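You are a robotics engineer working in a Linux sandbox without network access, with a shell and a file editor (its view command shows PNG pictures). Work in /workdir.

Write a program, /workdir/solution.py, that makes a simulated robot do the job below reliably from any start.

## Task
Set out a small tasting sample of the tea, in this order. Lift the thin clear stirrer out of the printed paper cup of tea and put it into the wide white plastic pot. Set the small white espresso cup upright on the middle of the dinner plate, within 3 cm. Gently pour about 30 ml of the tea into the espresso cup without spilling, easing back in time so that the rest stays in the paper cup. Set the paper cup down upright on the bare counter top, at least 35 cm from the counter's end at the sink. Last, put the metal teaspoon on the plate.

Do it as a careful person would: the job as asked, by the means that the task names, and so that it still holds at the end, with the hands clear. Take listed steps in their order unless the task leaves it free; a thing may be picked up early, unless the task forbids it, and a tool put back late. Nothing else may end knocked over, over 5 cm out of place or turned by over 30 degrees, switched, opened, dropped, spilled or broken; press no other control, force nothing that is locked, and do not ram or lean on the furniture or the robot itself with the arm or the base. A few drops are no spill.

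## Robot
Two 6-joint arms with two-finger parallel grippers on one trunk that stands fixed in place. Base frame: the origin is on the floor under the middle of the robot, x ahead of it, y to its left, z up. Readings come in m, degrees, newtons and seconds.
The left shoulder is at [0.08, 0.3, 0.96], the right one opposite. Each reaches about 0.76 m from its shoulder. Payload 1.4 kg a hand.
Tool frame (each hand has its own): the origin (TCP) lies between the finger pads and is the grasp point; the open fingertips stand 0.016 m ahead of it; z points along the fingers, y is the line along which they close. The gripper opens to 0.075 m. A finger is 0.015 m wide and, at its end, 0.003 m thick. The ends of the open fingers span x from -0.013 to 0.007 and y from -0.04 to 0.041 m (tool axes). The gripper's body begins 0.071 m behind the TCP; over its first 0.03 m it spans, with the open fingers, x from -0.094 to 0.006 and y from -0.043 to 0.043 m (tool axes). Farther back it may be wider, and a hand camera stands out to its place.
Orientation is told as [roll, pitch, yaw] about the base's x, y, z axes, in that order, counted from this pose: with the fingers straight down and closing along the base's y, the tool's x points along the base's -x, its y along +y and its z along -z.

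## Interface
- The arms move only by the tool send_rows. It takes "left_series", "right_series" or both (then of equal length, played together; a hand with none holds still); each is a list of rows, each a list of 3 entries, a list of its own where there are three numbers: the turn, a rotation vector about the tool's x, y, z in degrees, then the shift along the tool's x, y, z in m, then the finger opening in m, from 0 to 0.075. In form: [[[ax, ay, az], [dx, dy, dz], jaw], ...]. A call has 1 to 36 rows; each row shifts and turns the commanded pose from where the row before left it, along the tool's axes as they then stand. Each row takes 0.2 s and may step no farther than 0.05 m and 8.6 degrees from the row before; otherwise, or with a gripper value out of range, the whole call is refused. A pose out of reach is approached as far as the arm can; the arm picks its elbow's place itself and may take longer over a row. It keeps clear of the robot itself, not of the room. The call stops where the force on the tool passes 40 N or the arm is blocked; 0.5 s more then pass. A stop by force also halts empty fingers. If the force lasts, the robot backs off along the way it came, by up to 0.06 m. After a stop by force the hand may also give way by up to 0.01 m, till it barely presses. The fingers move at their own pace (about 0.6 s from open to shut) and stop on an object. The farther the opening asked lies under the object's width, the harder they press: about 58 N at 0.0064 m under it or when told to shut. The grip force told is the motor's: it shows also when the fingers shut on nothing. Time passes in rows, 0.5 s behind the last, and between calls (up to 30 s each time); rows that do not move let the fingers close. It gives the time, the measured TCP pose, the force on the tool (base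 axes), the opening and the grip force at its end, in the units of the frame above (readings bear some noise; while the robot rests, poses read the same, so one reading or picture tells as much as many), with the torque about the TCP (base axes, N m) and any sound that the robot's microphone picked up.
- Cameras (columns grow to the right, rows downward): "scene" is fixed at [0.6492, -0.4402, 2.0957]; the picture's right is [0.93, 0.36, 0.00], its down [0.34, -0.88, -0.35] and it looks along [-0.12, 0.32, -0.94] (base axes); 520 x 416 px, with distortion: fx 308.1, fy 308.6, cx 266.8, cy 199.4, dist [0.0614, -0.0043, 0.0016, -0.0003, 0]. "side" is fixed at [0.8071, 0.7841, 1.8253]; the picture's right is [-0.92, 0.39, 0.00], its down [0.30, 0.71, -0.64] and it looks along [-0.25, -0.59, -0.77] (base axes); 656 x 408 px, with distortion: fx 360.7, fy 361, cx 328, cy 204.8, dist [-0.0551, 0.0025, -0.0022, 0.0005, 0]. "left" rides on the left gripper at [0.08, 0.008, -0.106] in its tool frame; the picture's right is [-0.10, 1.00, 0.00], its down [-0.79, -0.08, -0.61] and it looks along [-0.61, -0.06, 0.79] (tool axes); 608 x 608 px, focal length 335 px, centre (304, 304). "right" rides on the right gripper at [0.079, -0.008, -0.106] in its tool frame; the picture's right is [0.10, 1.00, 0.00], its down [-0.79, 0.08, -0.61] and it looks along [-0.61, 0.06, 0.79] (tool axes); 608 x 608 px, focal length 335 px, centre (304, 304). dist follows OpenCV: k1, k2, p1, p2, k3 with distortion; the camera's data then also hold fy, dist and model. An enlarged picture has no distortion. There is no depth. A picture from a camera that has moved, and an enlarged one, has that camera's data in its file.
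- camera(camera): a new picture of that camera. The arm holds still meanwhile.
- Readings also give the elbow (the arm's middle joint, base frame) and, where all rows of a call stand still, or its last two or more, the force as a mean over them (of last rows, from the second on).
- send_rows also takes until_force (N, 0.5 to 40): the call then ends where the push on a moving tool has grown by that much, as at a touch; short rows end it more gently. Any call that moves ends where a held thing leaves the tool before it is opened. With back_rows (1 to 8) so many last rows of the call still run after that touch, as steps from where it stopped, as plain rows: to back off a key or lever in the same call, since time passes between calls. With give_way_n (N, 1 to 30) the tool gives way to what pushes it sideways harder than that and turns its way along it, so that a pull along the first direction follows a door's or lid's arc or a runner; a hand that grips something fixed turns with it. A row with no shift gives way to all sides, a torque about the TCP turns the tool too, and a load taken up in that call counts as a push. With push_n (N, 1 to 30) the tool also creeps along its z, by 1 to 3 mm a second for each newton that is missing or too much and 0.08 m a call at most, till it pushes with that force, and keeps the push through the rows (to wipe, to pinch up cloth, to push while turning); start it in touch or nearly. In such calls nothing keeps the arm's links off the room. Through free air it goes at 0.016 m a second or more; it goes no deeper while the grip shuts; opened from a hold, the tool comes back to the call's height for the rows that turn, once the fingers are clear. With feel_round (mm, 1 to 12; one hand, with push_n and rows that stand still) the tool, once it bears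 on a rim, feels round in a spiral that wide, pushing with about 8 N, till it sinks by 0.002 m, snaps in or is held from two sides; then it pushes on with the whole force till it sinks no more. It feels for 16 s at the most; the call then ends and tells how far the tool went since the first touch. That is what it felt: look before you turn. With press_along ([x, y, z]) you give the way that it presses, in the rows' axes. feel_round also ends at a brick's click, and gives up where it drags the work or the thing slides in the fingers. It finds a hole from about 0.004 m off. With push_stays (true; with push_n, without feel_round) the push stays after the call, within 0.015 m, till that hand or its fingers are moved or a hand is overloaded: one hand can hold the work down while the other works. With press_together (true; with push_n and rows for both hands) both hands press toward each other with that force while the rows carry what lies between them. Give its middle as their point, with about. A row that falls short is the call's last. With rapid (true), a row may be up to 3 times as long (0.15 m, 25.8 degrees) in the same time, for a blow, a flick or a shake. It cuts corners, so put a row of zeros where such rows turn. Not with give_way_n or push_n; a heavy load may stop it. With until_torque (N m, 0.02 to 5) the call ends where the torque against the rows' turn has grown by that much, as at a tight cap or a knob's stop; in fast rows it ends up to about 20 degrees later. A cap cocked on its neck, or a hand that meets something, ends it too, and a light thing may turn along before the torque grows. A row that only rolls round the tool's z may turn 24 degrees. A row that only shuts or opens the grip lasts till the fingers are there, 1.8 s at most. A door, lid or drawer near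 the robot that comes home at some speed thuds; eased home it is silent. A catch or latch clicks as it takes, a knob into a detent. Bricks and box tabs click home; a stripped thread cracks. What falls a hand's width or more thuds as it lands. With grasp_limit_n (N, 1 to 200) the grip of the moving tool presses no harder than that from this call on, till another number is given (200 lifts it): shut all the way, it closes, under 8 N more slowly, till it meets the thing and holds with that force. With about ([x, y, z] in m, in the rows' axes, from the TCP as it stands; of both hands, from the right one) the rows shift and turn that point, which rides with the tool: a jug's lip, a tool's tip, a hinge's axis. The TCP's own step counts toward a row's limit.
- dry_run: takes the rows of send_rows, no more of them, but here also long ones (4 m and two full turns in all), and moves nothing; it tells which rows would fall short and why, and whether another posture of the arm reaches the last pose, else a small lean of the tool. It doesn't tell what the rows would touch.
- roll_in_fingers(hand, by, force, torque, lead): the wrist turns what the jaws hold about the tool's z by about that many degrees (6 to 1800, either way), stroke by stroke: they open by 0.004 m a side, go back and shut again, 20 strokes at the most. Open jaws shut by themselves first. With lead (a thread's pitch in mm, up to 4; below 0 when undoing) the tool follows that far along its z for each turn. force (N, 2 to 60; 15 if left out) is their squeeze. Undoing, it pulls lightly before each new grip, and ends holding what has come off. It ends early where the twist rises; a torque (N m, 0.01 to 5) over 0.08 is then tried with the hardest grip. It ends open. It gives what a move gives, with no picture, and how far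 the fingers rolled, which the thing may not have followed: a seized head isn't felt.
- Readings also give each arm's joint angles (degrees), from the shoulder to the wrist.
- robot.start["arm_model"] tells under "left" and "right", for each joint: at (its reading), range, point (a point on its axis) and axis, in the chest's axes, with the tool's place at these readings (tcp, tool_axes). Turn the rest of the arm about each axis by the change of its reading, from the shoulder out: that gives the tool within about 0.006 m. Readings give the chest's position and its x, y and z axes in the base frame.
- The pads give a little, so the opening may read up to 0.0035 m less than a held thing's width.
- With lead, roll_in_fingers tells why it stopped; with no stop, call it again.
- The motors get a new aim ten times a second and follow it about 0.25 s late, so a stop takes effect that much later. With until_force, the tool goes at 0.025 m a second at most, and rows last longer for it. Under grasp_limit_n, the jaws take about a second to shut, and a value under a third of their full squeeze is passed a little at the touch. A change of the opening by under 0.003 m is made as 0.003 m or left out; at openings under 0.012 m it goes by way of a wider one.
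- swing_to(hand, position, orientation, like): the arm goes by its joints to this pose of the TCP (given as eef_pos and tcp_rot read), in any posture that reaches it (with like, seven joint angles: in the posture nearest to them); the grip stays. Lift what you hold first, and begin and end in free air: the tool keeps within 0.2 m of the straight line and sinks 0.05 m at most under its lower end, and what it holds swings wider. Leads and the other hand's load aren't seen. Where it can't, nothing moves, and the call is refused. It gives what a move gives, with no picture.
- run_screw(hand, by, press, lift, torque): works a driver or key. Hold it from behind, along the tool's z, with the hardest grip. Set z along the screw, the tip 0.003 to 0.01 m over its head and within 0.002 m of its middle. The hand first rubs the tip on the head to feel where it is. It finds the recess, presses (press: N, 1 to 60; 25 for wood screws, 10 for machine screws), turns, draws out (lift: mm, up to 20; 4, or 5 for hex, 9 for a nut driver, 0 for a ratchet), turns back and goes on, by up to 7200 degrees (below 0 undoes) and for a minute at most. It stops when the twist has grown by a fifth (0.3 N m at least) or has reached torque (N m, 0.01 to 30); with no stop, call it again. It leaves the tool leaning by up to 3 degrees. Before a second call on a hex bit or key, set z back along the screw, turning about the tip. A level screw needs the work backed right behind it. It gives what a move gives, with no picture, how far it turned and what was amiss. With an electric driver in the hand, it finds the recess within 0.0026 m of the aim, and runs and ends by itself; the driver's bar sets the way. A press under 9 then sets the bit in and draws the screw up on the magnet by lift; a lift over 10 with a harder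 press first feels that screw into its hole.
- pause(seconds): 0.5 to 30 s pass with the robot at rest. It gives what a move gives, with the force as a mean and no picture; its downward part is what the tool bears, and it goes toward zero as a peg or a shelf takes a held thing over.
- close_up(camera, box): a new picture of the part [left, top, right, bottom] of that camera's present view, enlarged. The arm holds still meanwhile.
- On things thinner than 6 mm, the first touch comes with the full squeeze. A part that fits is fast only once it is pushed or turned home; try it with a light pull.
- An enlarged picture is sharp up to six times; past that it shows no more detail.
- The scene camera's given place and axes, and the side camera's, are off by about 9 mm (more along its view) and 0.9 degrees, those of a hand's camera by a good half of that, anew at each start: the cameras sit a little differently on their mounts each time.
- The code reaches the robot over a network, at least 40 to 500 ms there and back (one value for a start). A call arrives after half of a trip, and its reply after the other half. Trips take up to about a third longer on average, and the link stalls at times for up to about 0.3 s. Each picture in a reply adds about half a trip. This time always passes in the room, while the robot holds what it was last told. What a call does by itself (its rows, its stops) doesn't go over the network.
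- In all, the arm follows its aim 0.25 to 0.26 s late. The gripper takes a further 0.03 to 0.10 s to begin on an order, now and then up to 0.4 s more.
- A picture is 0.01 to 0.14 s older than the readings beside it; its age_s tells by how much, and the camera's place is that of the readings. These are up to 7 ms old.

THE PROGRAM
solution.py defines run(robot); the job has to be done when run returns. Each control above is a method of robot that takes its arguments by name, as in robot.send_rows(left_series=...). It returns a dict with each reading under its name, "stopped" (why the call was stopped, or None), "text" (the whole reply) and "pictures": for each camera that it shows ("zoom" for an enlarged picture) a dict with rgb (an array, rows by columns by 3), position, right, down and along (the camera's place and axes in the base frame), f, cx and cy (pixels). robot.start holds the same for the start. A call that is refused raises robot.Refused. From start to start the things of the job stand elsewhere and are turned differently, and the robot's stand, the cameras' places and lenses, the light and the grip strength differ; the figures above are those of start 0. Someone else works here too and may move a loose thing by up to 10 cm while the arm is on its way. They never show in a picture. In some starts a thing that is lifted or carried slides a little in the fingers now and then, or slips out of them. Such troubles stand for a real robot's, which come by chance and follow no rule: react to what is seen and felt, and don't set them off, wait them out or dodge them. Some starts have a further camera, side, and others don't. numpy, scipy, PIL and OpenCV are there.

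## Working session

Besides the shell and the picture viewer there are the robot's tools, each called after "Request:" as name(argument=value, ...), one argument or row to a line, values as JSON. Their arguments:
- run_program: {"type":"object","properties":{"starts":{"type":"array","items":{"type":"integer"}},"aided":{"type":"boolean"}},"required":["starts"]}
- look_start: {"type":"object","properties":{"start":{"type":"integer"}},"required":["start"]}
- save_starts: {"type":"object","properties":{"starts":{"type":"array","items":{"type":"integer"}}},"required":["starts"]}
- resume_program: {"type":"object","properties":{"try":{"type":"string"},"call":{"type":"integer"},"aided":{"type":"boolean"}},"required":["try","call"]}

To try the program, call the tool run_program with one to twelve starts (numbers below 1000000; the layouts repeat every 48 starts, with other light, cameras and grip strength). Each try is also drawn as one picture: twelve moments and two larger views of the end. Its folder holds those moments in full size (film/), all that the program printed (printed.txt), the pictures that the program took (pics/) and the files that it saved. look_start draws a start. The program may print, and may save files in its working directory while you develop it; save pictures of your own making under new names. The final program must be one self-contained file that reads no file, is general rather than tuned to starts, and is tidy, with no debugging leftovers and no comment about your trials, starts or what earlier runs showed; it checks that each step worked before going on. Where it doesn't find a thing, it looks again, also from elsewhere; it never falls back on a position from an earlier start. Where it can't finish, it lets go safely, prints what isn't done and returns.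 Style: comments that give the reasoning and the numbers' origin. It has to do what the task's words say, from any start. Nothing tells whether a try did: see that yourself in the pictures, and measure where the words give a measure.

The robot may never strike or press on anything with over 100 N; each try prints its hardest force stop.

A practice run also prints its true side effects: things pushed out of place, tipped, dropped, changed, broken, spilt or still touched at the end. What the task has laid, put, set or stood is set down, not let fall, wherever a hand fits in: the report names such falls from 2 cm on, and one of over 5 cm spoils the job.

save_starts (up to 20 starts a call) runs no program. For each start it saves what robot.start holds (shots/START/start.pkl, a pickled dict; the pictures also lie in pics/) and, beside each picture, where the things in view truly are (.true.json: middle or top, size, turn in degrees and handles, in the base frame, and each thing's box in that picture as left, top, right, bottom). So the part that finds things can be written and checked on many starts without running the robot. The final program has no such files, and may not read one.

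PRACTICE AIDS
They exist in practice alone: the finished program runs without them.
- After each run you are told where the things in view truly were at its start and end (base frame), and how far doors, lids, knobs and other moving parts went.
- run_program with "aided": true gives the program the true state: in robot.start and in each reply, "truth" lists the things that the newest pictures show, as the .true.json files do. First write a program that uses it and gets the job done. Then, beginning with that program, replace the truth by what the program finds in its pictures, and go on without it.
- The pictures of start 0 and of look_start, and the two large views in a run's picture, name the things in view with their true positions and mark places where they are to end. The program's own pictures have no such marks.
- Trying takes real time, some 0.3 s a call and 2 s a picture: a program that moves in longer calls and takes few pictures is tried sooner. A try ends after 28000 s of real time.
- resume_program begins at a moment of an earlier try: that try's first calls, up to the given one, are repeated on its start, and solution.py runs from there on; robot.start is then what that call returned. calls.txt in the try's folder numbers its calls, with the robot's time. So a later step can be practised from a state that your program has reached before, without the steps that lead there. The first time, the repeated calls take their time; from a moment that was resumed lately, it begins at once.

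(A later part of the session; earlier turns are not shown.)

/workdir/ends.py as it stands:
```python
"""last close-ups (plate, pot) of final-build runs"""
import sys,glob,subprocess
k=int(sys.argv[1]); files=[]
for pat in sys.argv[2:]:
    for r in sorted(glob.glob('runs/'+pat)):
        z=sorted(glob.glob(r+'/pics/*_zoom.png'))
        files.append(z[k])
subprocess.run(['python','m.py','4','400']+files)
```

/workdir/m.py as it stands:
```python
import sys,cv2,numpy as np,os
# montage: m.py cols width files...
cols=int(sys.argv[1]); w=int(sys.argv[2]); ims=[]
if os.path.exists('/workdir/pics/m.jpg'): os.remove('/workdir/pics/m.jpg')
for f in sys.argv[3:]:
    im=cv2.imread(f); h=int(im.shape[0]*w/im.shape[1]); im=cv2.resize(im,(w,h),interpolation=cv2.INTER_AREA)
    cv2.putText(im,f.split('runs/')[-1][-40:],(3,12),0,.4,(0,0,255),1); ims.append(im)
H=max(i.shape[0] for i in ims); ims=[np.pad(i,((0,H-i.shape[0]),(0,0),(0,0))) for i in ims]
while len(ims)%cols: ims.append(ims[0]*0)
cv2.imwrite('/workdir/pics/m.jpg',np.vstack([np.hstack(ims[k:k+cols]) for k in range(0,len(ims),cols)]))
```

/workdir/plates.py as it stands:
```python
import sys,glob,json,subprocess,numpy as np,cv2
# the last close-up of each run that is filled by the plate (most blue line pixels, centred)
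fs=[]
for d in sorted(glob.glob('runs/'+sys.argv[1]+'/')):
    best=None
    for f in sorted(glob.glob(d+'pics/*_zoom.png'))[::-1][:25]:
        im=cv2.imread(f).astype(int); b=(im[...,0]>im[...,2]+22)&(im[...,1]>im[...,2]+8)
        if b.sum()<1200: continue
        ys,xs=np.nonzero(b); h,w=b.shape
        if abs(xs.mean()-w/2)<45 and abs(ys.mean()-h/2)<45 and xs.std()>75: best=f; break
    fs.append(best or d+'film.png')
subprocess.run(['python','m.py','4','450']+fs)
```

Request:
run_program(
  starts=[39931,54845,33215,26213,24076,6439,38751,41912,14844,81638,91542,19204],
)

```text
start 39931: the program ran to its end; ended at 296 s after 199 calls; force stops 0; side effects: none; picture: runs/060_start39931/film.png
truly, at the start (base frame, m): drink stirrer middle [0.559, -0.405, 0.907], turned -92.0 degrees; deli pot middle [0.685, -0.509, 0.881], turned 123.0 degrees; espresso cup middle [0.336, -0.163, 0.878], turned 95.0 degrees; dinner plate middle [0.678, -0.148, 0.862], turned -29.0 degrees; paper cup middle [0.55, -0.398, 0.894], turned -90.0 degrees; cooled counter top top [0.71, 0.65, 0.85], turned -90.0 degrees; teaspoon middle [0.496, -0.533, 0.857], turned -121.0 degrees; ham pack middle [0.43, 0.25, 0.855], turned -90.0 degrees; mince portion middle [0.66, 0.37, 0.889], turned 56.0 degrees; cooled counter defrost button middle [0.322, -0.441, 0.678], slid to -0.0 (shut 0.0, open 0.004); cooled counter standby button middle [0.322, -0.441, 0.663], slid to -0.0 (shut 0.0, open 0.004); mince portion middle [0.66, 0.47, 0.889], turned 67.0 degrees; prep board middle [0.71, 0.47, 0.859], turned -88.0 degrees; mince portion middle [0.66, 0.57, 0.889], turned -174.0 degrees; mince portion middle [0.76, 0.47, 0.889], turned -101.0 degrees; deep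 steel pan middle [0.592, -0.818, 0.94], turned -1.0 degrees
truly, at the end (base frame, m): drink stirrer middle [0.684, -0.522, 0.89], turned -3.0 degrees; deli pot middle [0.685, -0.509, 0.881], turned 123.0 degrees; espresso cup middle [0.685, -0.141, 0.883], turned 54.0 degrees; dinner plate middle [0.678, -0.148, 0.862], turned -29.0 degrees; paper cup middle [0.503, -0.015, 0.894], turned -42.0 degrees; cooled counter top top [0.71, 0.65, 0.85], turned -90.0 degrees; teaspoon middle [0.659, -0.101, 0.868], turned -133.0 degrees
truly, parts that move: cooled counter defrost button slides from 0 (shut) to 4 (open) mm: -0 at the start, -0 to -0 on the way, -0 at the end; cooled counter standby button slides from 0 (shut) to 4 (open) mm: -0 at the start, -0 to -0 on the way, -0 at the end; burger press ram slides from 0 (shut) to 97 (open) mm: -0 at the start, -0 to -0 on the way, -0 at the end; burger press lever turns from 0 (shut) to 92 (open) degrees: -0 at the start, -0 to -0 on the way, -0 at the end
While trying to set the espresso cup on the plate: the espresso cup is no longer where it was.
All done; the sample reads 29 ml.

start 54845: the program ran to its end; ended at 375 s after 210 calls; force stops 0; side effects: none; picture: runs/060_start54845/film.png
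truly, at the start (base frame, m): drink stirrer middle [0.559, -0.405, 0.907], turned -92.0 degrees; deli pot middle [0.726, -0.537, 0.881], turned 74.0 degrees; espresso cup middle [0.478, -0.244, 0.878], turned 6.0 degrees; dinner plate middle [0.71, -0.154, 0.862], turned 107.0 degrees; paper cup middle [0.55, -0.398, 0.894], turned -90.0 degrees; cooled counter top top [0.71, 0.65, 0.85], turned -90.0 degrees; teaspoon middle [0.397, -0.457, 0.857], turned -159.0 degrees; ham pack middle [0.43, 0.25, 0.855], turned -90.0 degrees; cooled counter defrost button middle [0.322, -0.441, 0.678], slid to -0.0 (shut 0.0, open 0.004); mince portion middle [0.66, 0.37, 0.889], turned 56.0 degrees; cooled counter standby button middle [0.322, -0.441, 0.663], slid to -0.0 (shut 0.0, open 0.004); mince portion middle [0.66, 0.47, 0.889], turned 67.0 degrees; prep board middle [0.71, 0.47, 0.859], turned -88.0 degrees; mince portion middle [0.66, 0.57, 0.889], turned -174.0 degrees; mince portion middle [0.76, 0.47, 0.889], turned -101.0 degrees; deep steel pan middle [0.592, -0.818, 0.94], turned -1.0 degrees
truly, at the end (base frame, m): drink stirrer middle [0.728, -0.524, 0.892], turned -83.0 degrees; deli pot middle [0.726, -0.537, 0.881], turned 74.0 degrees; espresso cup middle [0.723, -0.151, 0.883], turned 13.0 degrees; dinner plate middle [0.71, -0.154, 0.862], turned 107.0 degrees; paper cup middle [0.522, -0.029, 0.894], turned -51.0 degrees; cooled counter top top [0.71, 0.65, 0.85], turned -90.0 degrees; teaspoon middle [0.681, -0.103, 0.868], turned -133.0 degrees
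truly, parts that move: cooled counter defrost button slides from 0 (shut) to 4 (open) mm: -0 at the start, -0 to -0 on the way, -0 at the end; cooled counter standby button slides from 0 (shut) to 4 (open) mm: -0 at the start, -0 to -0 on the way, -0 at the end; burger press ram slides from 0 (shut) to 97 (open) mm: -0 at the start, -0 to -0 on the way, -0 at the end; burger press lever turns from 0 (shut) to 92 (open) degrees: -0 at the start, -0 to -0 on the way, -0 at the end
While trying to put the teaspoon on the plate: the fingers have missed the teaspoon.
All done; the sample reads 29 ml.

start 33215: the program ran to its end; ended at 346 s after 181 calls; force stops 0; side effects: none; picture: runs/060_start33215/film.png
truly, at the start (base frame, m): deli pot middle [0.663, -0.532, 0.881], turned 45.0 degrees; espresso cup middle [0.372, -0.299, 0.878], turned -5.0 degrees; dinner plate middle [0.667, -0.269, 0.862], turned -14.0 degrees; paper cup middle [0.55, -0.498, 0.894], turned -90.0 degrees; cooled counter top top [0.71, 0.55, 0.85], turned -90.0 degrees; teaspoon middle [0.531, -0.637, 0.857], turned 115.0 degrees; ham pack middle [0.43, 0.15, 0.855], turned -90.0 degrees; cooled counter defrost button middle [0.322, -0.541, 0.678], slid to -0.0 (shut 0.0, open 0.004); cooled counter standby button middle [0.322, -0.541, 0.663], slid to -0.0 (shut 0.0, open 0.004); mince portion middle [0.66, 0.27, 0.889], turned 56.0 degrees; mince portion middle [0.66, 0.37, 0.889], turned 67.0 degrees; mince portion middle [0.66, 0.47, 0.889], turned -174.0 degrees; prep board middle [0.71, 0.37, 0.859], turned -88.0 degrees; mince portion middle [0.76, 0.37, 0.889], turned -101.0 degrees; mince portion middle [0.76, 0.47, 0.889], turned 175.0 degrees
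truly, at the end (base frame, m): drink stirrer middle [0.662, -0.546, 0.891], turned 166.0 degrees; deli pot middle [0.663, -0.532, 0.881], turned 45.0 degrees; espresso cup middle [0.679, -0.269, 0.883], turned -6.0 degrees; dinner plate middle [0.667, -0.269, 0.862], turned -14.0 degrees; paper cup middle [0.53, -0.098, 0.894], turned -39.0 degrees; cooled counter top top [0.71, 0.55, 0.85], turned -90.0 degrees; teaspoon middle [0.665, -0.335, 0.874], turned 177.0 degrees
truly, parts that move: cooled counter defrost button slides from 0 (shut) to 4 (open) mm: -0 at the start, -0 to -0 on the way, -0 at the end; cooled counter standby button slides from 0 (shut) to 4 (open) mm: -0 at the start, -0 to -0 on the way, -0 at the end; burger press ram slides from 0 (shut) to 97 (open) mm: -0 at the start, -0 to -0 on the way, -0 at the end; burger press lever turns from 0 (shut) to 92 (open) degrees: -0 at the start, -0 to -0 on the way, -0 at the end
All done; the sample reads 30 ml.

start 26213: the program ran to its end; ended at 315 s after 181 calls; force stops 0; side effects: none; picture: runs/060_start26213/film.png
truly, at the start (base frame, m): drink stirrer middle [0.559, -0.455, 0.907], turned -92.0 degrees; deli pot middle [0.718, -0.57, 0.881], turned 91.0 degrees; espresso cup middle [0.415, -0.265, 0.878], turned 23.0 degrees; dinner plate middle [0.666, -0.152, 0.862], turned 6.0 degrees; paper cup middle [0.55, -0.448, 0.894], turned -90.0 degrees; cooled counter top top [0.71, 0.6, 0.85], turned -90.0 degrees; teaspoon middle [0.377, -0.579, 0.857], turned 113.0 degrees; ham pack middle [0.43, 0.2, 0.855], turned -90.0 degrees; mince portion middle [0.66, 0.32, 0.889], turned 56.0 degrees; mince portion middle [0.66, 0.42, 0.889], turned 67.0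 degrees; prep board middle [0.71, 0.42, 0.859], turned -88.0 degrees; mince portion middle [0.66, 0.52, 0.889], turned -174.0 degrees; mince portion middle [0.76, 0.42, 0.889], turned -101.0 degrees; mince portion middle [0.76, 0.52, 0.889], turned 175.0 degrees
truly, at the end (base frame, m): drink stirrer middle [0.717, -0.556, 0.891], turned -15.0 degrees; deli pot middle [0.718, -0.57, 0.881], turned 91.0 degrees; espresso cup middle [0.685, -0.149, 0.883], turned 25.0 degrees; dinner plate middle [0.666, -0.152, 0.862], turned 6.0 degrees; paper cup middle [0.517, 0.002, 0.894], turned -42.0 degrees; cooled counter top top [0.71, 0.6, 0.85], turned -90.0 degrees; teaspoon middle [0.645, -0.103, 0.868], turned -140.0 degrees
truly, parts that move: burger press ram slides from 0 (shut) to 97 (open) mm: -0 at the start, -0 to -0 on the way, -0 at the end; burger press lever turns from 0 (shut) to 92 (open) degrees: -0 at the start, -0 to -0 on the way, -0 at the end
All done; the sample reads 29 ml.

start 24076: the program ran to its end; ended at 369 s after 233 calls; force stops 0; side effects: none; picture: runs/060_start24076/film.png
truly, at the start (base frame, m): drink stirrer middle [0.609, -0.055, 0.907], turned -92.0 degrees; deli pot middle [0.719, -0.143, 0.881], turned -163.0 degrees; espresso cup middle [0.417, 0.09, 0.878], turned -69.0 degrees; dinner plate middle [0.775, 0.215, 0.862], turned 90.0 degrees; paper cup middle [0.6, -0.048, 0.894], turned -90.0 degrees; cooled counter top top [0.76, 1.0, 0.85], turned -90.0 degrees; teaspoon middle [0.573, -0.177, 0.857], turned -94.0 degrees; cooled counter defrost button middle [0.372, -0.091, 0.678], slid to -0.0 (shut 0.0, open 0.004); ham pack middle [0.48, 0.6, 0.855], turned -90.0 degrees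; cooled counter standby button middle [0.372, -0.091, 0.663], slid to -0.0 (shut 0.0, open 0.004); deep steel pan middle [0.642, -0.468, 0.94], turned -1.0 degrees
truly, at the end (base frame, m): drink stirrer middle [0.728, -0.154, 0.89], turned -150.0 degrees; deli pot middle [0.719, -0.143, 0.881], turned -163.0 degrees; espresso cup middle [0.77, 0.216, 0.883], turned -30.0 degrees; dinner plate middle [0.775, 0.215, 0.862], turned 90.0 degrees; paper cup middle [0.656, 0.409, 0.894], turned -51.0 degrees; cooled counter top top [0.76, 1.0, 0.85], turned -90.0 degrees; teaspoon middle [0.732, 0.152, 0.875], turned -41.0 degrees; ham pack middle [0.48, 0.6, 0.855], turned -90.0 degrees
truly, parts that move: cooled counter defrost button slides from 0 (shut) to 4 (open) mm: -0 at the start, -0 to -0 on the way, -0 at the end; cooled counter standby button slides from 0 (shut) to 4 (open) mm: -0 at the start, -0 to -0 on the way, -0 at the end; burger press ram slides from 0 (shut) to 97 (open) mm: -0 at the start, -0 to -0 on the way, -0 at the end; burger press lever turns from 0 (shut) to 92 (open) degrees: -0 at the start, -0 to -0 on the way, -0 at the end; condenser panel turns from 0 (shut) to 95 (open) degrees: 0 at the start, 0 to 0 on the way, 0 at the end
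While trying to put the teaspoon on the plate: the fingers have missed the teaspoon.
All done; the sample reads 31 ml.

start 6439: the program ran to its end; ended at 295 s after 179 calls; force stops 0; side effects: none; picture: runs/060_start6439/film.png
truly, at the start (base frame, m): drink stirrer middle [0.559, -0.405, 0.907], turned -92.0 degrees; deli pot middle [0.637, -0.561, 0.881], turned 175.0 degrees; espresso cup middle [0.429, -0.218, 0.878], turned -169.0 degrees; dinner plate middle [0.637, -0.156, 0.862], turned 0.0 degrees; paper cup middle [0.55, -0.398, 0.894], turned -90.0 degrees; teaspoon middle [0.368, -0.428, 0.857], turned 7.0 degrees; ham pack middle [0.43, 0.25, 0.855], turned -90.0 degrees; mince portion middle [0.66, 0.37, 0.889], turned 56.0 degrees; cooled counter defrost button middle [0.322, -0.441, 0.678], slid to -0.0 (shut 0.0, open 0.004); cooled counter standby button middle [0.322, -0.441, 0.663], slid to -0.0 (shut 0.0, open 0.004); mince portion middle [0.66, 0.47, 0.889], turned 67.0 degrees; prep board middle [0.71, 0.47, 0.859], turned -88.0 degrees; mince portion middle [0.66, 0.57, 0.889], turned -174.0 degrees; mince portion middle [0.76, 0.47, 0.889], turned -101.0 degrees; deep steel pan middle [0.592, -0.818, 0.94], turned -1.0 degrees
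truly, at the end (base frame, m): drink stirrer middle [0.65, -0.555, 0.891], turned -44.0 degrees; deli pot middle [0.637, -0.561, 0.881], turned 175.0 degrees; espresso cup middle [0.63, -0.16, 0.883], turned -169.0 degrees; dinner plate middle [0.637, -0.156, 0.862], turned -1.0 degrees; paper cup middle [0.598, 0.076, 0.894], turned -46.0 degrees; teaspoon middle [0.622, -0.11, 0.868], turned 36.0 degrees
truly, parts that move: cooled counter defrost button slides from 0 (shut) to 4 (open) mm: -0 at the start, -0 to -0 on the way, -0 at the end; cooled counter standby button slides from 0 (shut) to 4 (open) mm: -0 at the start, -0 to -0 on the way, -0 at the end; burger press ram slides from 0 (shut) to 97 (open) mm: -0 at the start, -0 to -0 on the way, -0 at the end; burger press lever turns from 0 (shut) to 92 (open) degrees: -0 at the start, -0 to -0 on the way, -0 at the end; condenser panel turns from 0 (shut) to 95 (open) degrees: 0 at the start, 0 to 0 on the way, 0 at the end
All done; the sample reads 29 ml.

start 38751: the program ran to its end; ended at 317 s after 188 calls; force stops 0; side effects: none; picture: runs/060_start38751/film.png
truly, at the start (base frame, m): drink stirrer middle [0.559, -0.505, 0.907], turned -92.0 degrees; deli pot middle [0.598, -0.62, 0.881], turned -140.0 degrees; espresso cup middle [0.485, -0.196, 0.878], turned 75.0 degrees; dinner plate middle [0.66, -0.33, 0.862], turned -90.0 degrees; paper cup middle [0.55, -0.498, 0.894], turned -90.0 degrees; cooled counter top top [0.71, 0.55, 0.85], turned -90.0 degrees; teaspoon middle [0.352, -0.596, 0.857], turned -112.0 degrees; ham pack middle [0.43, 0.15, 0.855], turned -90.0 degrees; cooled counter defrost button middle [0.322, -0.541, 0.678], slid to -0.0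 (shut 0.0, open 0.004); mince portion middle [0.66, 0.27, 0.889], turned 56.0 degrees; cooled counter standby button middle [0.322, -0.541, 0.663], slid to -0.0 (shut 0.0, open 0.004); mince portion middle [0.66, 0.37, 0.889], turned 67.0 degrees; mince portion middle [0.66, 0.47, 0.889], turned -174.0 degrees; prep board middle [0.71, 0.37, 0.859], turned -88.0 degrees; mince portion middle [0.76, 0.37, 0.889], turned -101.0 degrees; mince portion middle [0.76, 0.47, 0.889], turned 175.0 degrees
truly, at the end (base frame, m): drink stirrer middle [0.595, -0.633, 0.892], turned -141.0 degrees; deli pot middle [0.598, -0.62, 0.881], turned -140.0 degrees; espresso cup middle [0.67, -0.327, 0.883], turned 24.0 degrees; dinner plate middle [0.66, -0.33, 0.862], turned -90.0 degrees; paper cup middle [0.539, -0.152, 0.894], turned -57.0 degrees; cooled counter top top [0.71, 0.55, 0.85], turned -90.0 degrees; teaspoon middle [0.645, -0.398, 0.871], turned -41.0 degrees
truly, parts that move: cooled counter defrost button slides from 0 (shut) to 4 (open) mm: -0 at the start, -0 to -0 on the way, -0 at the end; cooled counter standby button slides from 0 (shut) to 4 (open) mm: -0 at the start, -0 to -0 on the way, -0 at the end; burger press ram slides from 0 (shut) to 97 (open) mm: -0 at the start, -0 to -0 on the way, -0 at the end; burger press lever turns from 0 (shut) to 92 (open) degrees: -0 at the start, -0 to -0 on the way, -0 at the end; condenser panel turns from 0 (shut) to 95 (open) degrees: 0 at the start, 0 to 0 on the way, 0 at the end
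All done; the sample reads 30 ml.

start 41912: the program ran to its end; ended at 269 s after 190 calls; force stops 0; side effects: none; picture: runs/060_start41912/film.png
truly, at the start (base frame, m): deli pot middle [0.677, -0.49, 0.881], turned -97.0 degrees; espresso cup middle [0.419, -0.243, 0.878], turned -161.0 degrees; dinner plate middle [0.721, -0.241, 0.862], turned 6.0 degrees; paper cup middle [0.55, -0.448, 0.894], turned -90.0 degrees; cooled counter top top [0.71, 0.6, 0.85], turned -90.0 degrees; teaspoon middle [0.558, -0.588, 0.857], turned -110.0 degrees; ham pack middle [0.43, 0.2, 0.855], turned -90.0 degrees; cooled counter defrost button middle [0.322, -0.491, 0.678], slid to -0.0 (shut 0.0, open 0.004); mince portion middle [0.66, 0.32, 0.889], turned 56.0 degrees; cooled counter standby button middle [0.322, -0.491, 0.663], slid to -0.0 (shut 0.0, open 0.004); mince portion middle [0.66, 0.42, 0.889], turned 67.0 degrees; prep board middle [0.71, 0.42, 0.859], turned -88.0 degrees; mince portion middle [0.66, 0.52, 0.889], turned -174.0 degrees; mince portion middle [0.76, 0.42, 0.889], turned -101.0 degrees; mince portion middle [0.76, 0.52, 0.889], turned 175.0 degrees
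truly, at the end (base frame, m): drink stirrer middle [0.676, -0.504, 0.891], turned -18.0 degrees; deli pot middle [0.677, -0.49, 0.881], turned -97.0 degrees; espresso cup middle [0.716, -0.244, 0.883], turned -166.0 degrees; dinner plate middle [0.721, -0.241, 0.862], turned 6.0 degrees; paper cup middle [0.564, -0.083, 0.894], turned -51.0 degrees; cooled counter top top [0.71, 0.6, 0.85], turned -90.0 degrees; teaspoon middle [0.715, -0.308, 0.87], turned -33.0 degrees
truly, parts that move: cooled counter defrost button slides from 0 (shut) to 4 (open) mm: -0 at the start, -0 to -0 on the way, -0 at the end; cooled counter standby button slides from 0 (shut) to 4 (open) mm: -0 at the start, -0 to -0 on the way, -0 at the end; burger press ram slides from 0 (shut) to 97 (open) mm: -0 at the start, -0 to -0 on the way, -0 at the end; burger press lever turns from 0 (shut) to 92 (open) degrees: -0 at the start, -0 to -0 on the way, -0 at the end
All done; the sample reads 29 ml.

start 14844: the program ran to its end; ended at 329 s after 195 calls; force stops 0; side effects: none; picture: runs/060_start14844/film.png
truly, at the start (base frame, m): drink stirrer middle [0.559, -0.405, 0.907], turned -92.0 degrees; deli pot middle [0.711, -0.426, 0.881], turned -29.0 degrees; espresso cup middle [0.426, -0.224, 0.878], turned -60.0 degrees; dinner plate middle [0.652, -0.159, 0.862], turned 93.0 degrees; paper cup middle [0.55, -0.398, 0.894], turned -90.0 degrees; cooled counter top top [0.71, 0.65, 0.85], turned -90.0 degrees; teaspoon middle [0.376, -0.497, 0.857], turned -75.0 degrees; ham pack middle [0.43, 0.25, 0.855], turned -90.0 degrees; mince portion middle [0.66, 0.37, 0.889], turned 56.0 degrees; cooled counter defrost button middle [0.322, -0.441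, 0.678], slid to -0.0 (shut 0.0, open 0.004); cooled counter standby button middle [0.322, -0.441, 0.663], slid to -0.0 (shut 0.0, open 0.004); mince portion middle [0.66, 0.47, 0.889], turned 67.0 degrees; prep board middle [0.71, 0.47, 0.859], turned -88.0 degrees; mince portion middle [0.66, 0.57, 0.889], turned -174.0 degrees; mince portion middle [0.76, 0.47, 0.889], turned -101.0 degrees; deep steel pan middle [0.592, -0.818, 0.94], turned -1.0 degrees
truly, at the end (base frame, m): drink stirrer middle [0.707, -0.439, 0.891], turned -19.0 degrees; deli pot middle [0.711, -0.426, 0.881], turned -29.0 degrees; espresso cup middle [0.664, -0.162, 0.883], turned -16.0 degrees; dinner plate middle [0.652, -0.159, 0.862], turned 93.0 degrees; paper cup middle [0.501, 0.015, 0.894], turned -39.0 degrees; cooled counter top top [0.71, 0.65, 0.85], turned -90.0 degrees; teaspoon middle [0.628, -0.097, 0.874], turned 32.0 degrees
truly, parts that move: cooled counter defrost button slides from 0 (shut) to 4 (open) mm: -0 at the start, -0 to -0 on the way, -0 at the end; cooled counter standby button slides from 0 (shut) to 4 (open) mm: -0 at the start, -0 to -0 on the way, -0 at the end; burger press ram slides from 0 (shut) to 97 (open) mm: -0 at the start, -0 to -0 on the way, -0 at the end; burger press lever turns from 0 (shut) to 92 (open) degrees: -0 at the start, -0 to -0 on the way, -0 at the end; condenser panel turns from 0 (shut) to 95 (open) degrees: 0 at the start, 0 to 0 on the way, 0 at the end
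All done; the sample reads 35 ml.

start 81638: the program ran to its end; ended at 316 s after 183 calls; force stops 0; side effects: none; picture: runs/060_start81638/film.png
truly, at the start (base frame, m): drink stirrer middle [0.559, -0.355, 0.907], turned -92.0 degrees; deli pot middle [0.671, -0.462, 0.881], turned 161.0 degrees; espresso cup middle [0.472, -0.176, 0.878], turned 98.0 degrees; dinner plate middle [0.719, -0.074, 0.862], turned 97.0 degrees; paper cup middle [0.55, -0.348, 0.894], turned -90.0 degrees; cooled counter top top [0.71, 0.7, 0.85], turned -90.0 degrees; teaspoon middle [0.529, -0.486, 0.857], turned 105.0 degrees; ham pack middle [0.43, 0.3, 0.855], turned -90.0 degrees; mince portion middle [0.66, 0.42, 0.889], turned 56.0 degrees; cooled counter defrost button middle [0.322, -0.391, 0.678], slid to -0.0 (shut 0.0, open 0.004); cooled counter standby button middle [0.322, -0.391, 0.663], slid to -0.0 (shut 0.0, open 0.004); mince portion middle [0.66, 0.52, 0.889], turned 67.0 degrees; prep board middle [0.71, 0.52, 0.859], turned -88.0 degrees; deep steel pan middle [0.592, -0.768, 0.94], turned -1.0 degrees; mince portion middle [0.66, 0.62, 0.889], turned -174.0 degrees; mince portion middle [0.76, 0.52, 0.889], turned -101.0 degrees
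truly, at the end (base frame, m): drink stirrer middle [0.68, -0.451, 0.891], turned -26.0 degrees; deli pot middle [0.671, -0.462, 0.881], turned 161.0 degrees; espresso cup middle [0.712, -0.069, 0.883], turned 61.0 degrees; dinner plate middle [0.719, -0.074, 0.862], turned 97.0 degrees; paper cup middle [0.53, 0.037, 0.894], turned -47.0 degrees; cooled counter top top [0.71, 0.7, 0.85], turned -90.0 degrees; teaspoon middle [0.719, -0.133, 0.872], turned 177.0 degrees
truly, parts that move: cooled counter defrost button slides from 0 (shut) to 4 (open) mm: -0 at the start, -0 to -0 on the way, -0 at the end; cooled counter standby button slides from 0 (shut) to 4 (open) mm: -0 at the start, -0 to -0 on the way, -0 at the end; burger press ram slides from 0 (shut) to 97 (open) mm: -0 at the start, -0 to -0 on the way, -0 at the end; burger press lever turns from 0 (shut) to 92 (open) degrees: -0 at the start, -0 to -0 on the way, -0 at the end
All done; the sample reads 30 ml.

start 91542: the program ran to its end; ended at 308 s after 201 calls; force stops 0; side effects: none; picture: runs/060_start91542/film.png
truly, at the start (base frame, m): drink stirrer middle [0.559, -0.505, 0.907], turned -92.0 degrees; deli pot middle [0.678, -0.539, 0.881], turned 87.0 degrees; espresso cup middle [0.502, -0.251, 0.878], turned 146.0 degrees; dinner plate middle [0.705, -0.245, 0.862], turned 172.0 degrees; paper cup middle [0.55, -0.498, 0.894], turned -90.0 degrees; cooled counter top top [0.71, 0.55, 0.85], turned -90.0 degrees; teaspoon middle [0.44, -0.579, 0.857], turned -127.0 degrees; ham pack middle [0.43, 0.15, 0.855], turned -90.0 degrees; cooled counter defrost button middle [0.322, -0.541, 0.678], slid to -0.0 (shut 0.0, open 0.004); cooled counter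 standby button middle [0.322, -0.541, 0.663], slid to -0.0 (shut 0.0, open 0.004); mince portion middle [0.66, 0.27, 0.889], turned 56.0 degrees; mince portion middle [0.66, 0.37, 0.889], turned 67.0 degrees; mince portion middle [0.66, 0.47, 0.889], turned -174.0 degrees; prep board middle [0.71, 0.37, 0.859], turned -88.0 degrees; mince portion middle [0.76, 0.37, 0.889], turned -101.0 degrees; mince portion middle [0.76, 0.47, 0.889], turned 175.0 degrees
truly, at the end (base frame, m): drink stirrer middle [0.669, -0.549, 0.89], turned 138.0 degrees; deli pot middle [0.678, -0.539, 0.881], turned 86.0 degrees; espresso cup middle [0.699, -0.244, 0.883], turned 173.0 degrees; dinner plate middle [0.705, -0.245, 0.862], turned 172.0 degrees; paper cup middle [0.551, -0.076, 0.894], turned -48.0 degrees; cooled counter top top [0.71, 0.55, 0.85], turned -90.0 degrees; teaspoon middle [0.696, -0.309, 0.873], turned 168.0 degrees
truly, parts that move: cooled counter defrost button slides from 0 (shut) to 4 (open) mm: -0 at the start, -0 to -0 on the way, -0 at the end; cooled counter standby button slides from 0 (shut) to 4 (open) mm: -0 at the start, -0 to -0 on the way, -0 at the end; burger press ram slides from 0 (shut) to 97 (open) mm: -0 at the start, -0 to -0 on the way, -0 at the end; burger press lever turns from 0 (shut) to 92 (open) degrees: -0 at the start, -0 to -0 on the way, -0 at the end
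While trying to set the espresso cup on the plate: the espresso cup is no longer where it was.
All done; the sample reads 30 ml.

start 19204: the program ran to its end; ended at 419 s after 209 calls; force stops 0; side effects: none; picture: runs/060_start19204/film.png
truly, at the start (base frame, m): drink stirrer middle [0.659, -0.105, 0.907], turned -92.0 degrees; deli pot middle [0.785, -0.22, 0.881], turned 73.0 degrees; espresso cup middle [0.469, 0.066, 0.878], turned 108.0 degrees; dinner plate middle [0.769, 0.191, 0.862], turned 104.0 degrees; paper cup middle [0.65, -0.098, 0.894], turned -90.0 degrees; teaspoon middle [0.441, -0.24, 0.857], turned 59.0 degrees; cooled counter defrost button middle [0.422, -0.141, 0.678], slid to -0.0 (shut 0.0, open 0.004); cooled counter standby button middle [0.422, -0.141, 0.663], slid to -0.0 (shut 0.0, open 0.004); ham pack middle [0.53, 0.55, 0.855], turned -90.0 degrees; deep steel pan middle [0.692, -0.518, 0.94], turned -1.0 degrees
truly, at the end (base frame, m): drink stirrer middle [0.783, -0.234, 0.893], turned -136.0 degrees; deli pot middle [0.785, -0.22, 0.881], turned 73.0 degrees; espresso cup middle [0.754, 0.193, 0.883], turned 164.0 degrees; dinner plate middle [0.769, 0.191, 0.862], turned 104.0 degrees; paper cup middle [0.662, 0.38, 0.894], turned -44.0 degrees; teaspoon middle [0.749, 0.243, 0.868], turned 4.0 degrees; ham pack middle [0.53, 0.55, 0.855], turned -90.0 degrees
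truly, parts that move: cooled counter defrost button slides from 0 (shut) to 4 (open) mm: -0 at the start, -0 to -0 on the way, -0 at the end; cooled counter standby button slides from 0 (shut) to 4 (open) mm: -0 at the start, -0 to -0 on the way, -0 at the end; burger press ram slides from 0 (shut) to 97 (open) mm: -0 at the start, -0 to -0 on the way, -0 at the end; burger press lever turns from 0 (shut) to 92 (open) degrees: -0 at the start, -0 to -0 on the way, -0 at the end; condenser panel turns from 0 (shut) to 95 (open) degrees: 0 at the start, 0 to 0 on the way, 0 at the end
All done; the sample reads 30 ml.
```

```bash
cd /workdir && cmp solution.py final_060.py && echo same && ls -d runs/060_* | wc -l && python plates.py '060_*' && cp pics/m.jpg pics/plates060.jpg && python ends.py -4 '060_*' && cp pics/m.jpg pics/pots060.jpg
```

```text
same
12
```

View /workdir/pics/plates060.jpg

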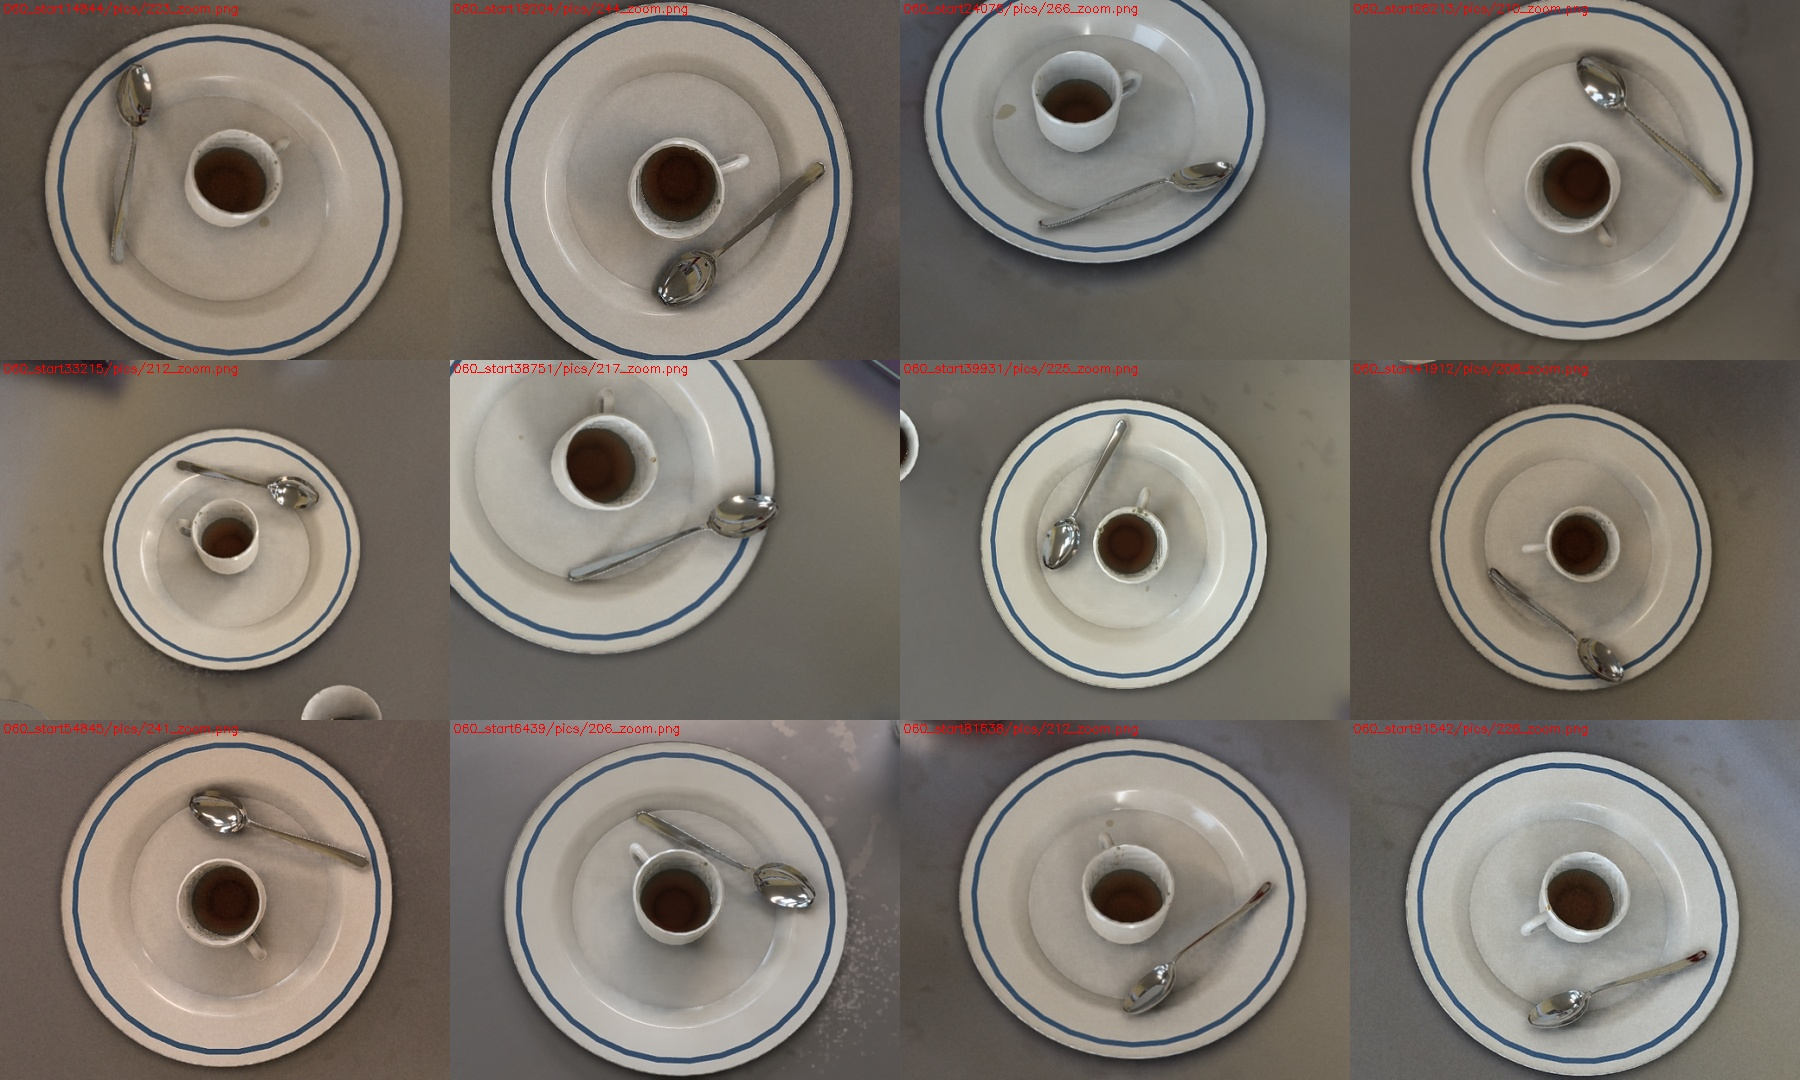

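View /workdir/pics/pots060.jpg

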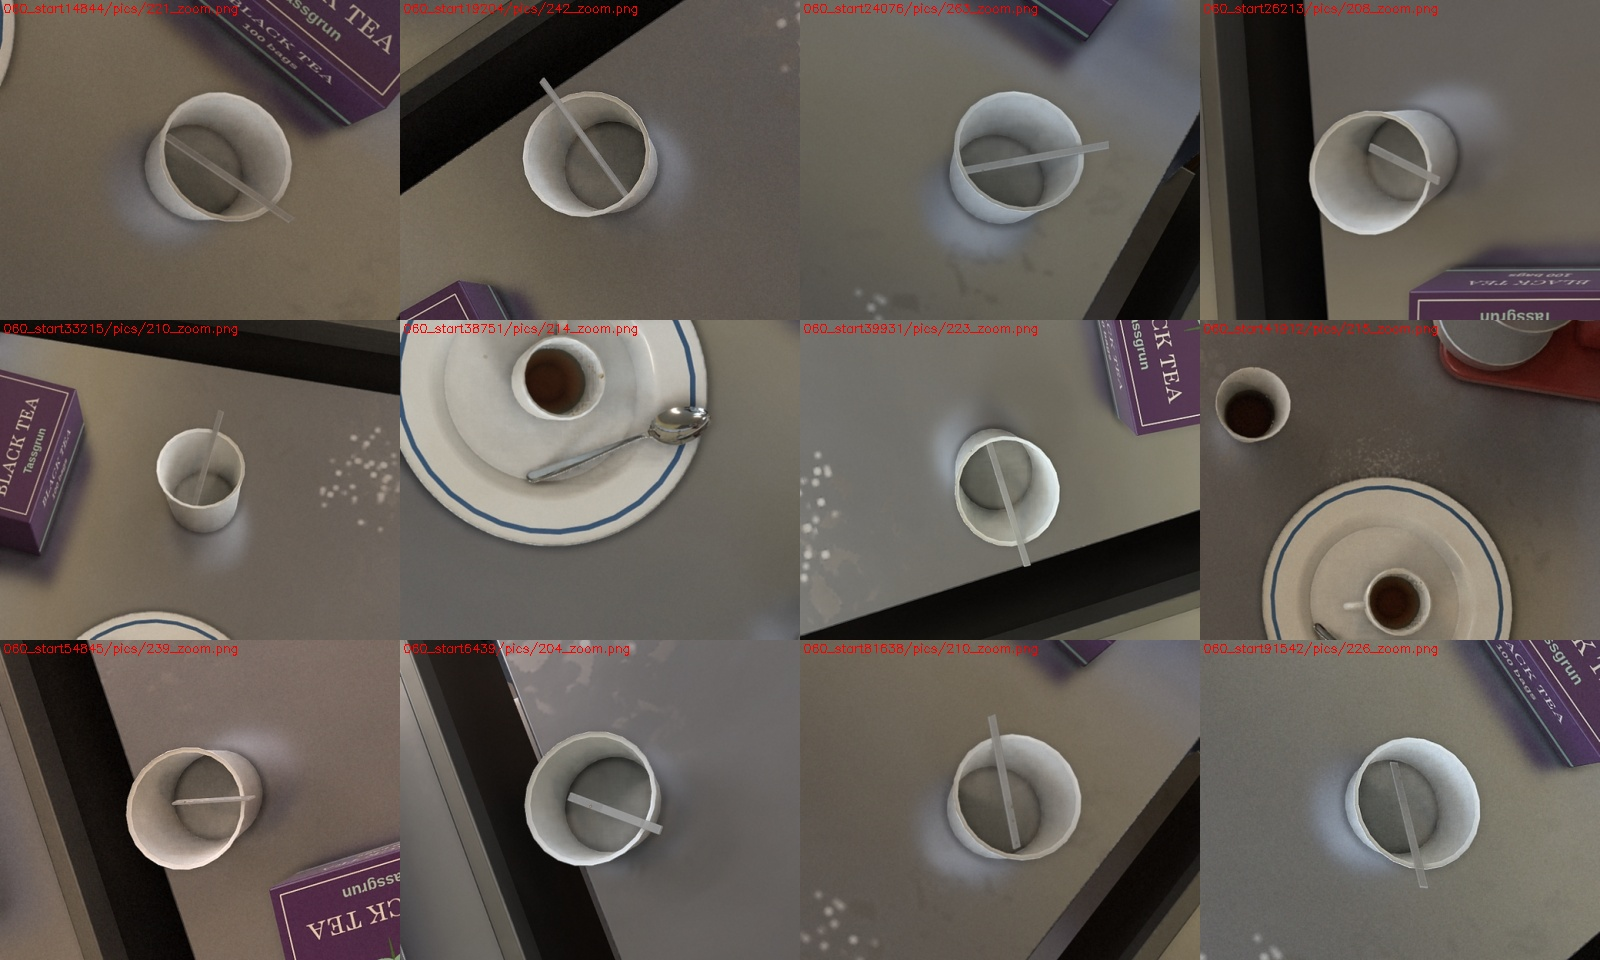

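```bash
cd /workdir && awk '{print substr($0,1,150)}' runs/060_start14844/calls.txt | sed -n '85,160p'; ls *.py | tr '\n' ' '
```

```text
85 109.0 s send_rows
86 111.0 s send_rows
87 112.7 s send_rows
88 117.6 s send_rows
89 117.8 s close_up
90 118.2 s close_up
91 118.5 s close_up
92 118.9 s close_up
93 119.3 s close_up
94 119.7 s camera
95 125.0 s send_rows
96 125.2 s camera
97 125.7 s close_up
98 129.3 s send_rows
99 132.9 s send_rows
100 133.1 s camera
101 135.3 s send_rows
102 135.6 s camera
103 137.2 s send_rows
104 139.4 s send_rows
105 139.7 s camera
106 141.2 s send_rows
107 142.9 s send_rows
108 144.8 s send_rows
109 145.1 s camera
110 148.8 s send_rows
111 149.1 s camera
112 155.7 s send_rows
113 155.9 s camera
114 157.8 s send_rows
115 160.2 s send_rows
116 162.3 s send_rows
117 166.0 s send_rows
118 168.7 s send_rows
119 168.9 s close_up
120 169.3 s close_up
121 176.6 s send_rows
122 176.7 s camera
123 177.7 s close_up
124 184.9 s send_rows
125 187.6 s send_rows
126 187.8 s camera
127 192.9 s send_rows
128 193.1 s camera
129 197.2 s send_rows
130 199.5 s send_rows
131 201.6 s send_rows
132 205.8 s send_rows
133 208.0 s send_rows
134 208.2 s close_up
135 208.6 s close_up
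136 216.0 s send_rows
137 216.2 s camera
138 216.7 s close_up
139 223.7 s send_rows
140 226.0 s send_rows
141 226.2 s camera
142 231.8 s send_rows
143 232.0 s camera
144 234.2 s send_rows
145 236.6 s send_rows
146 238.5 s send_rows
147 242.7 s send_rows
148 245.0 s send_rows
149 245.2 s close_up
150 245.6 s close_up
151 253.3 s send_rows
152 253.5 s camera
153 253.9 s close_up
154 260.8 s send_rows
155 267.5 s send_rows
156 267.7 s camera
157 271.7 s send_rows
158 273.0 s send_rows
159 274.3 s send_rows
160 275.5 s send_rows
build.py bundle.py ctx.py dry.py ed.py em.py em2.py ends.py ex.py f5.py fake.py final_046.py final_050.py final_053.py final_055.py final_060.py fl.py fl2.py fl3.py fl4.py fl5.py fmt.py g1.py g2.py g3.py g4.py g5.py g6.py g7.py g8.py g9.py lg.py lipos.py lv.py m.py mk5.py mk7.py mk8.py mkstate.py old_vision.py pl.py plates.py replay.py solution.py t.py t2.py tools.py ts.py w1.py w2.py w3.py w4.py w5.py w6.py 
```

```bash
cd /workdir && grep -h "sample reads" runs/05[0-9]_*/printed.txt runs/060_*/printed.txt runs/04[0-9]_*/printed.txt | grep -o "[0-9]* ml" | sort -n | uniq -c
```

```text
      2 26 ml
      3 27 ml
     10 28 ml
     20 29 ml
     21 30 ml
     11 31 ml
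      3 32 ml
      5 33 ml
      3 34 ml
      1 35 ml
      1 37 ml
      1 39 ml
```

```bash
cd /workdir && ls runs/060_start14844/pics/*.png | sed 's/.*\///' | awk '$0>"125" && $0<"200"' | tr '\n' ' '; python m.py 6 300 $(ls runs/060_start14844/pics/*.png | awk -F/ '$NF>"150" && $NF<"185"' | head -24)
```

```text
127_right.png 129_right.png 132_right.png 139_zoom.png 140_zoom.png 143_left.png 144_zoom.png 148_right.png 150_right.png 157_zoom.png 158_zoom.png 161_left.png 162_zoom.png 165_right.png 168_right.png 175_zoom.png 176_zoom.png 178_left.png 179_zoom.png 183_right.png 192_zoom.png 193_zoom.png 194_zoom.png 195_zoom.png 196_zoom.png 197_scene.png 199_right.png 
```

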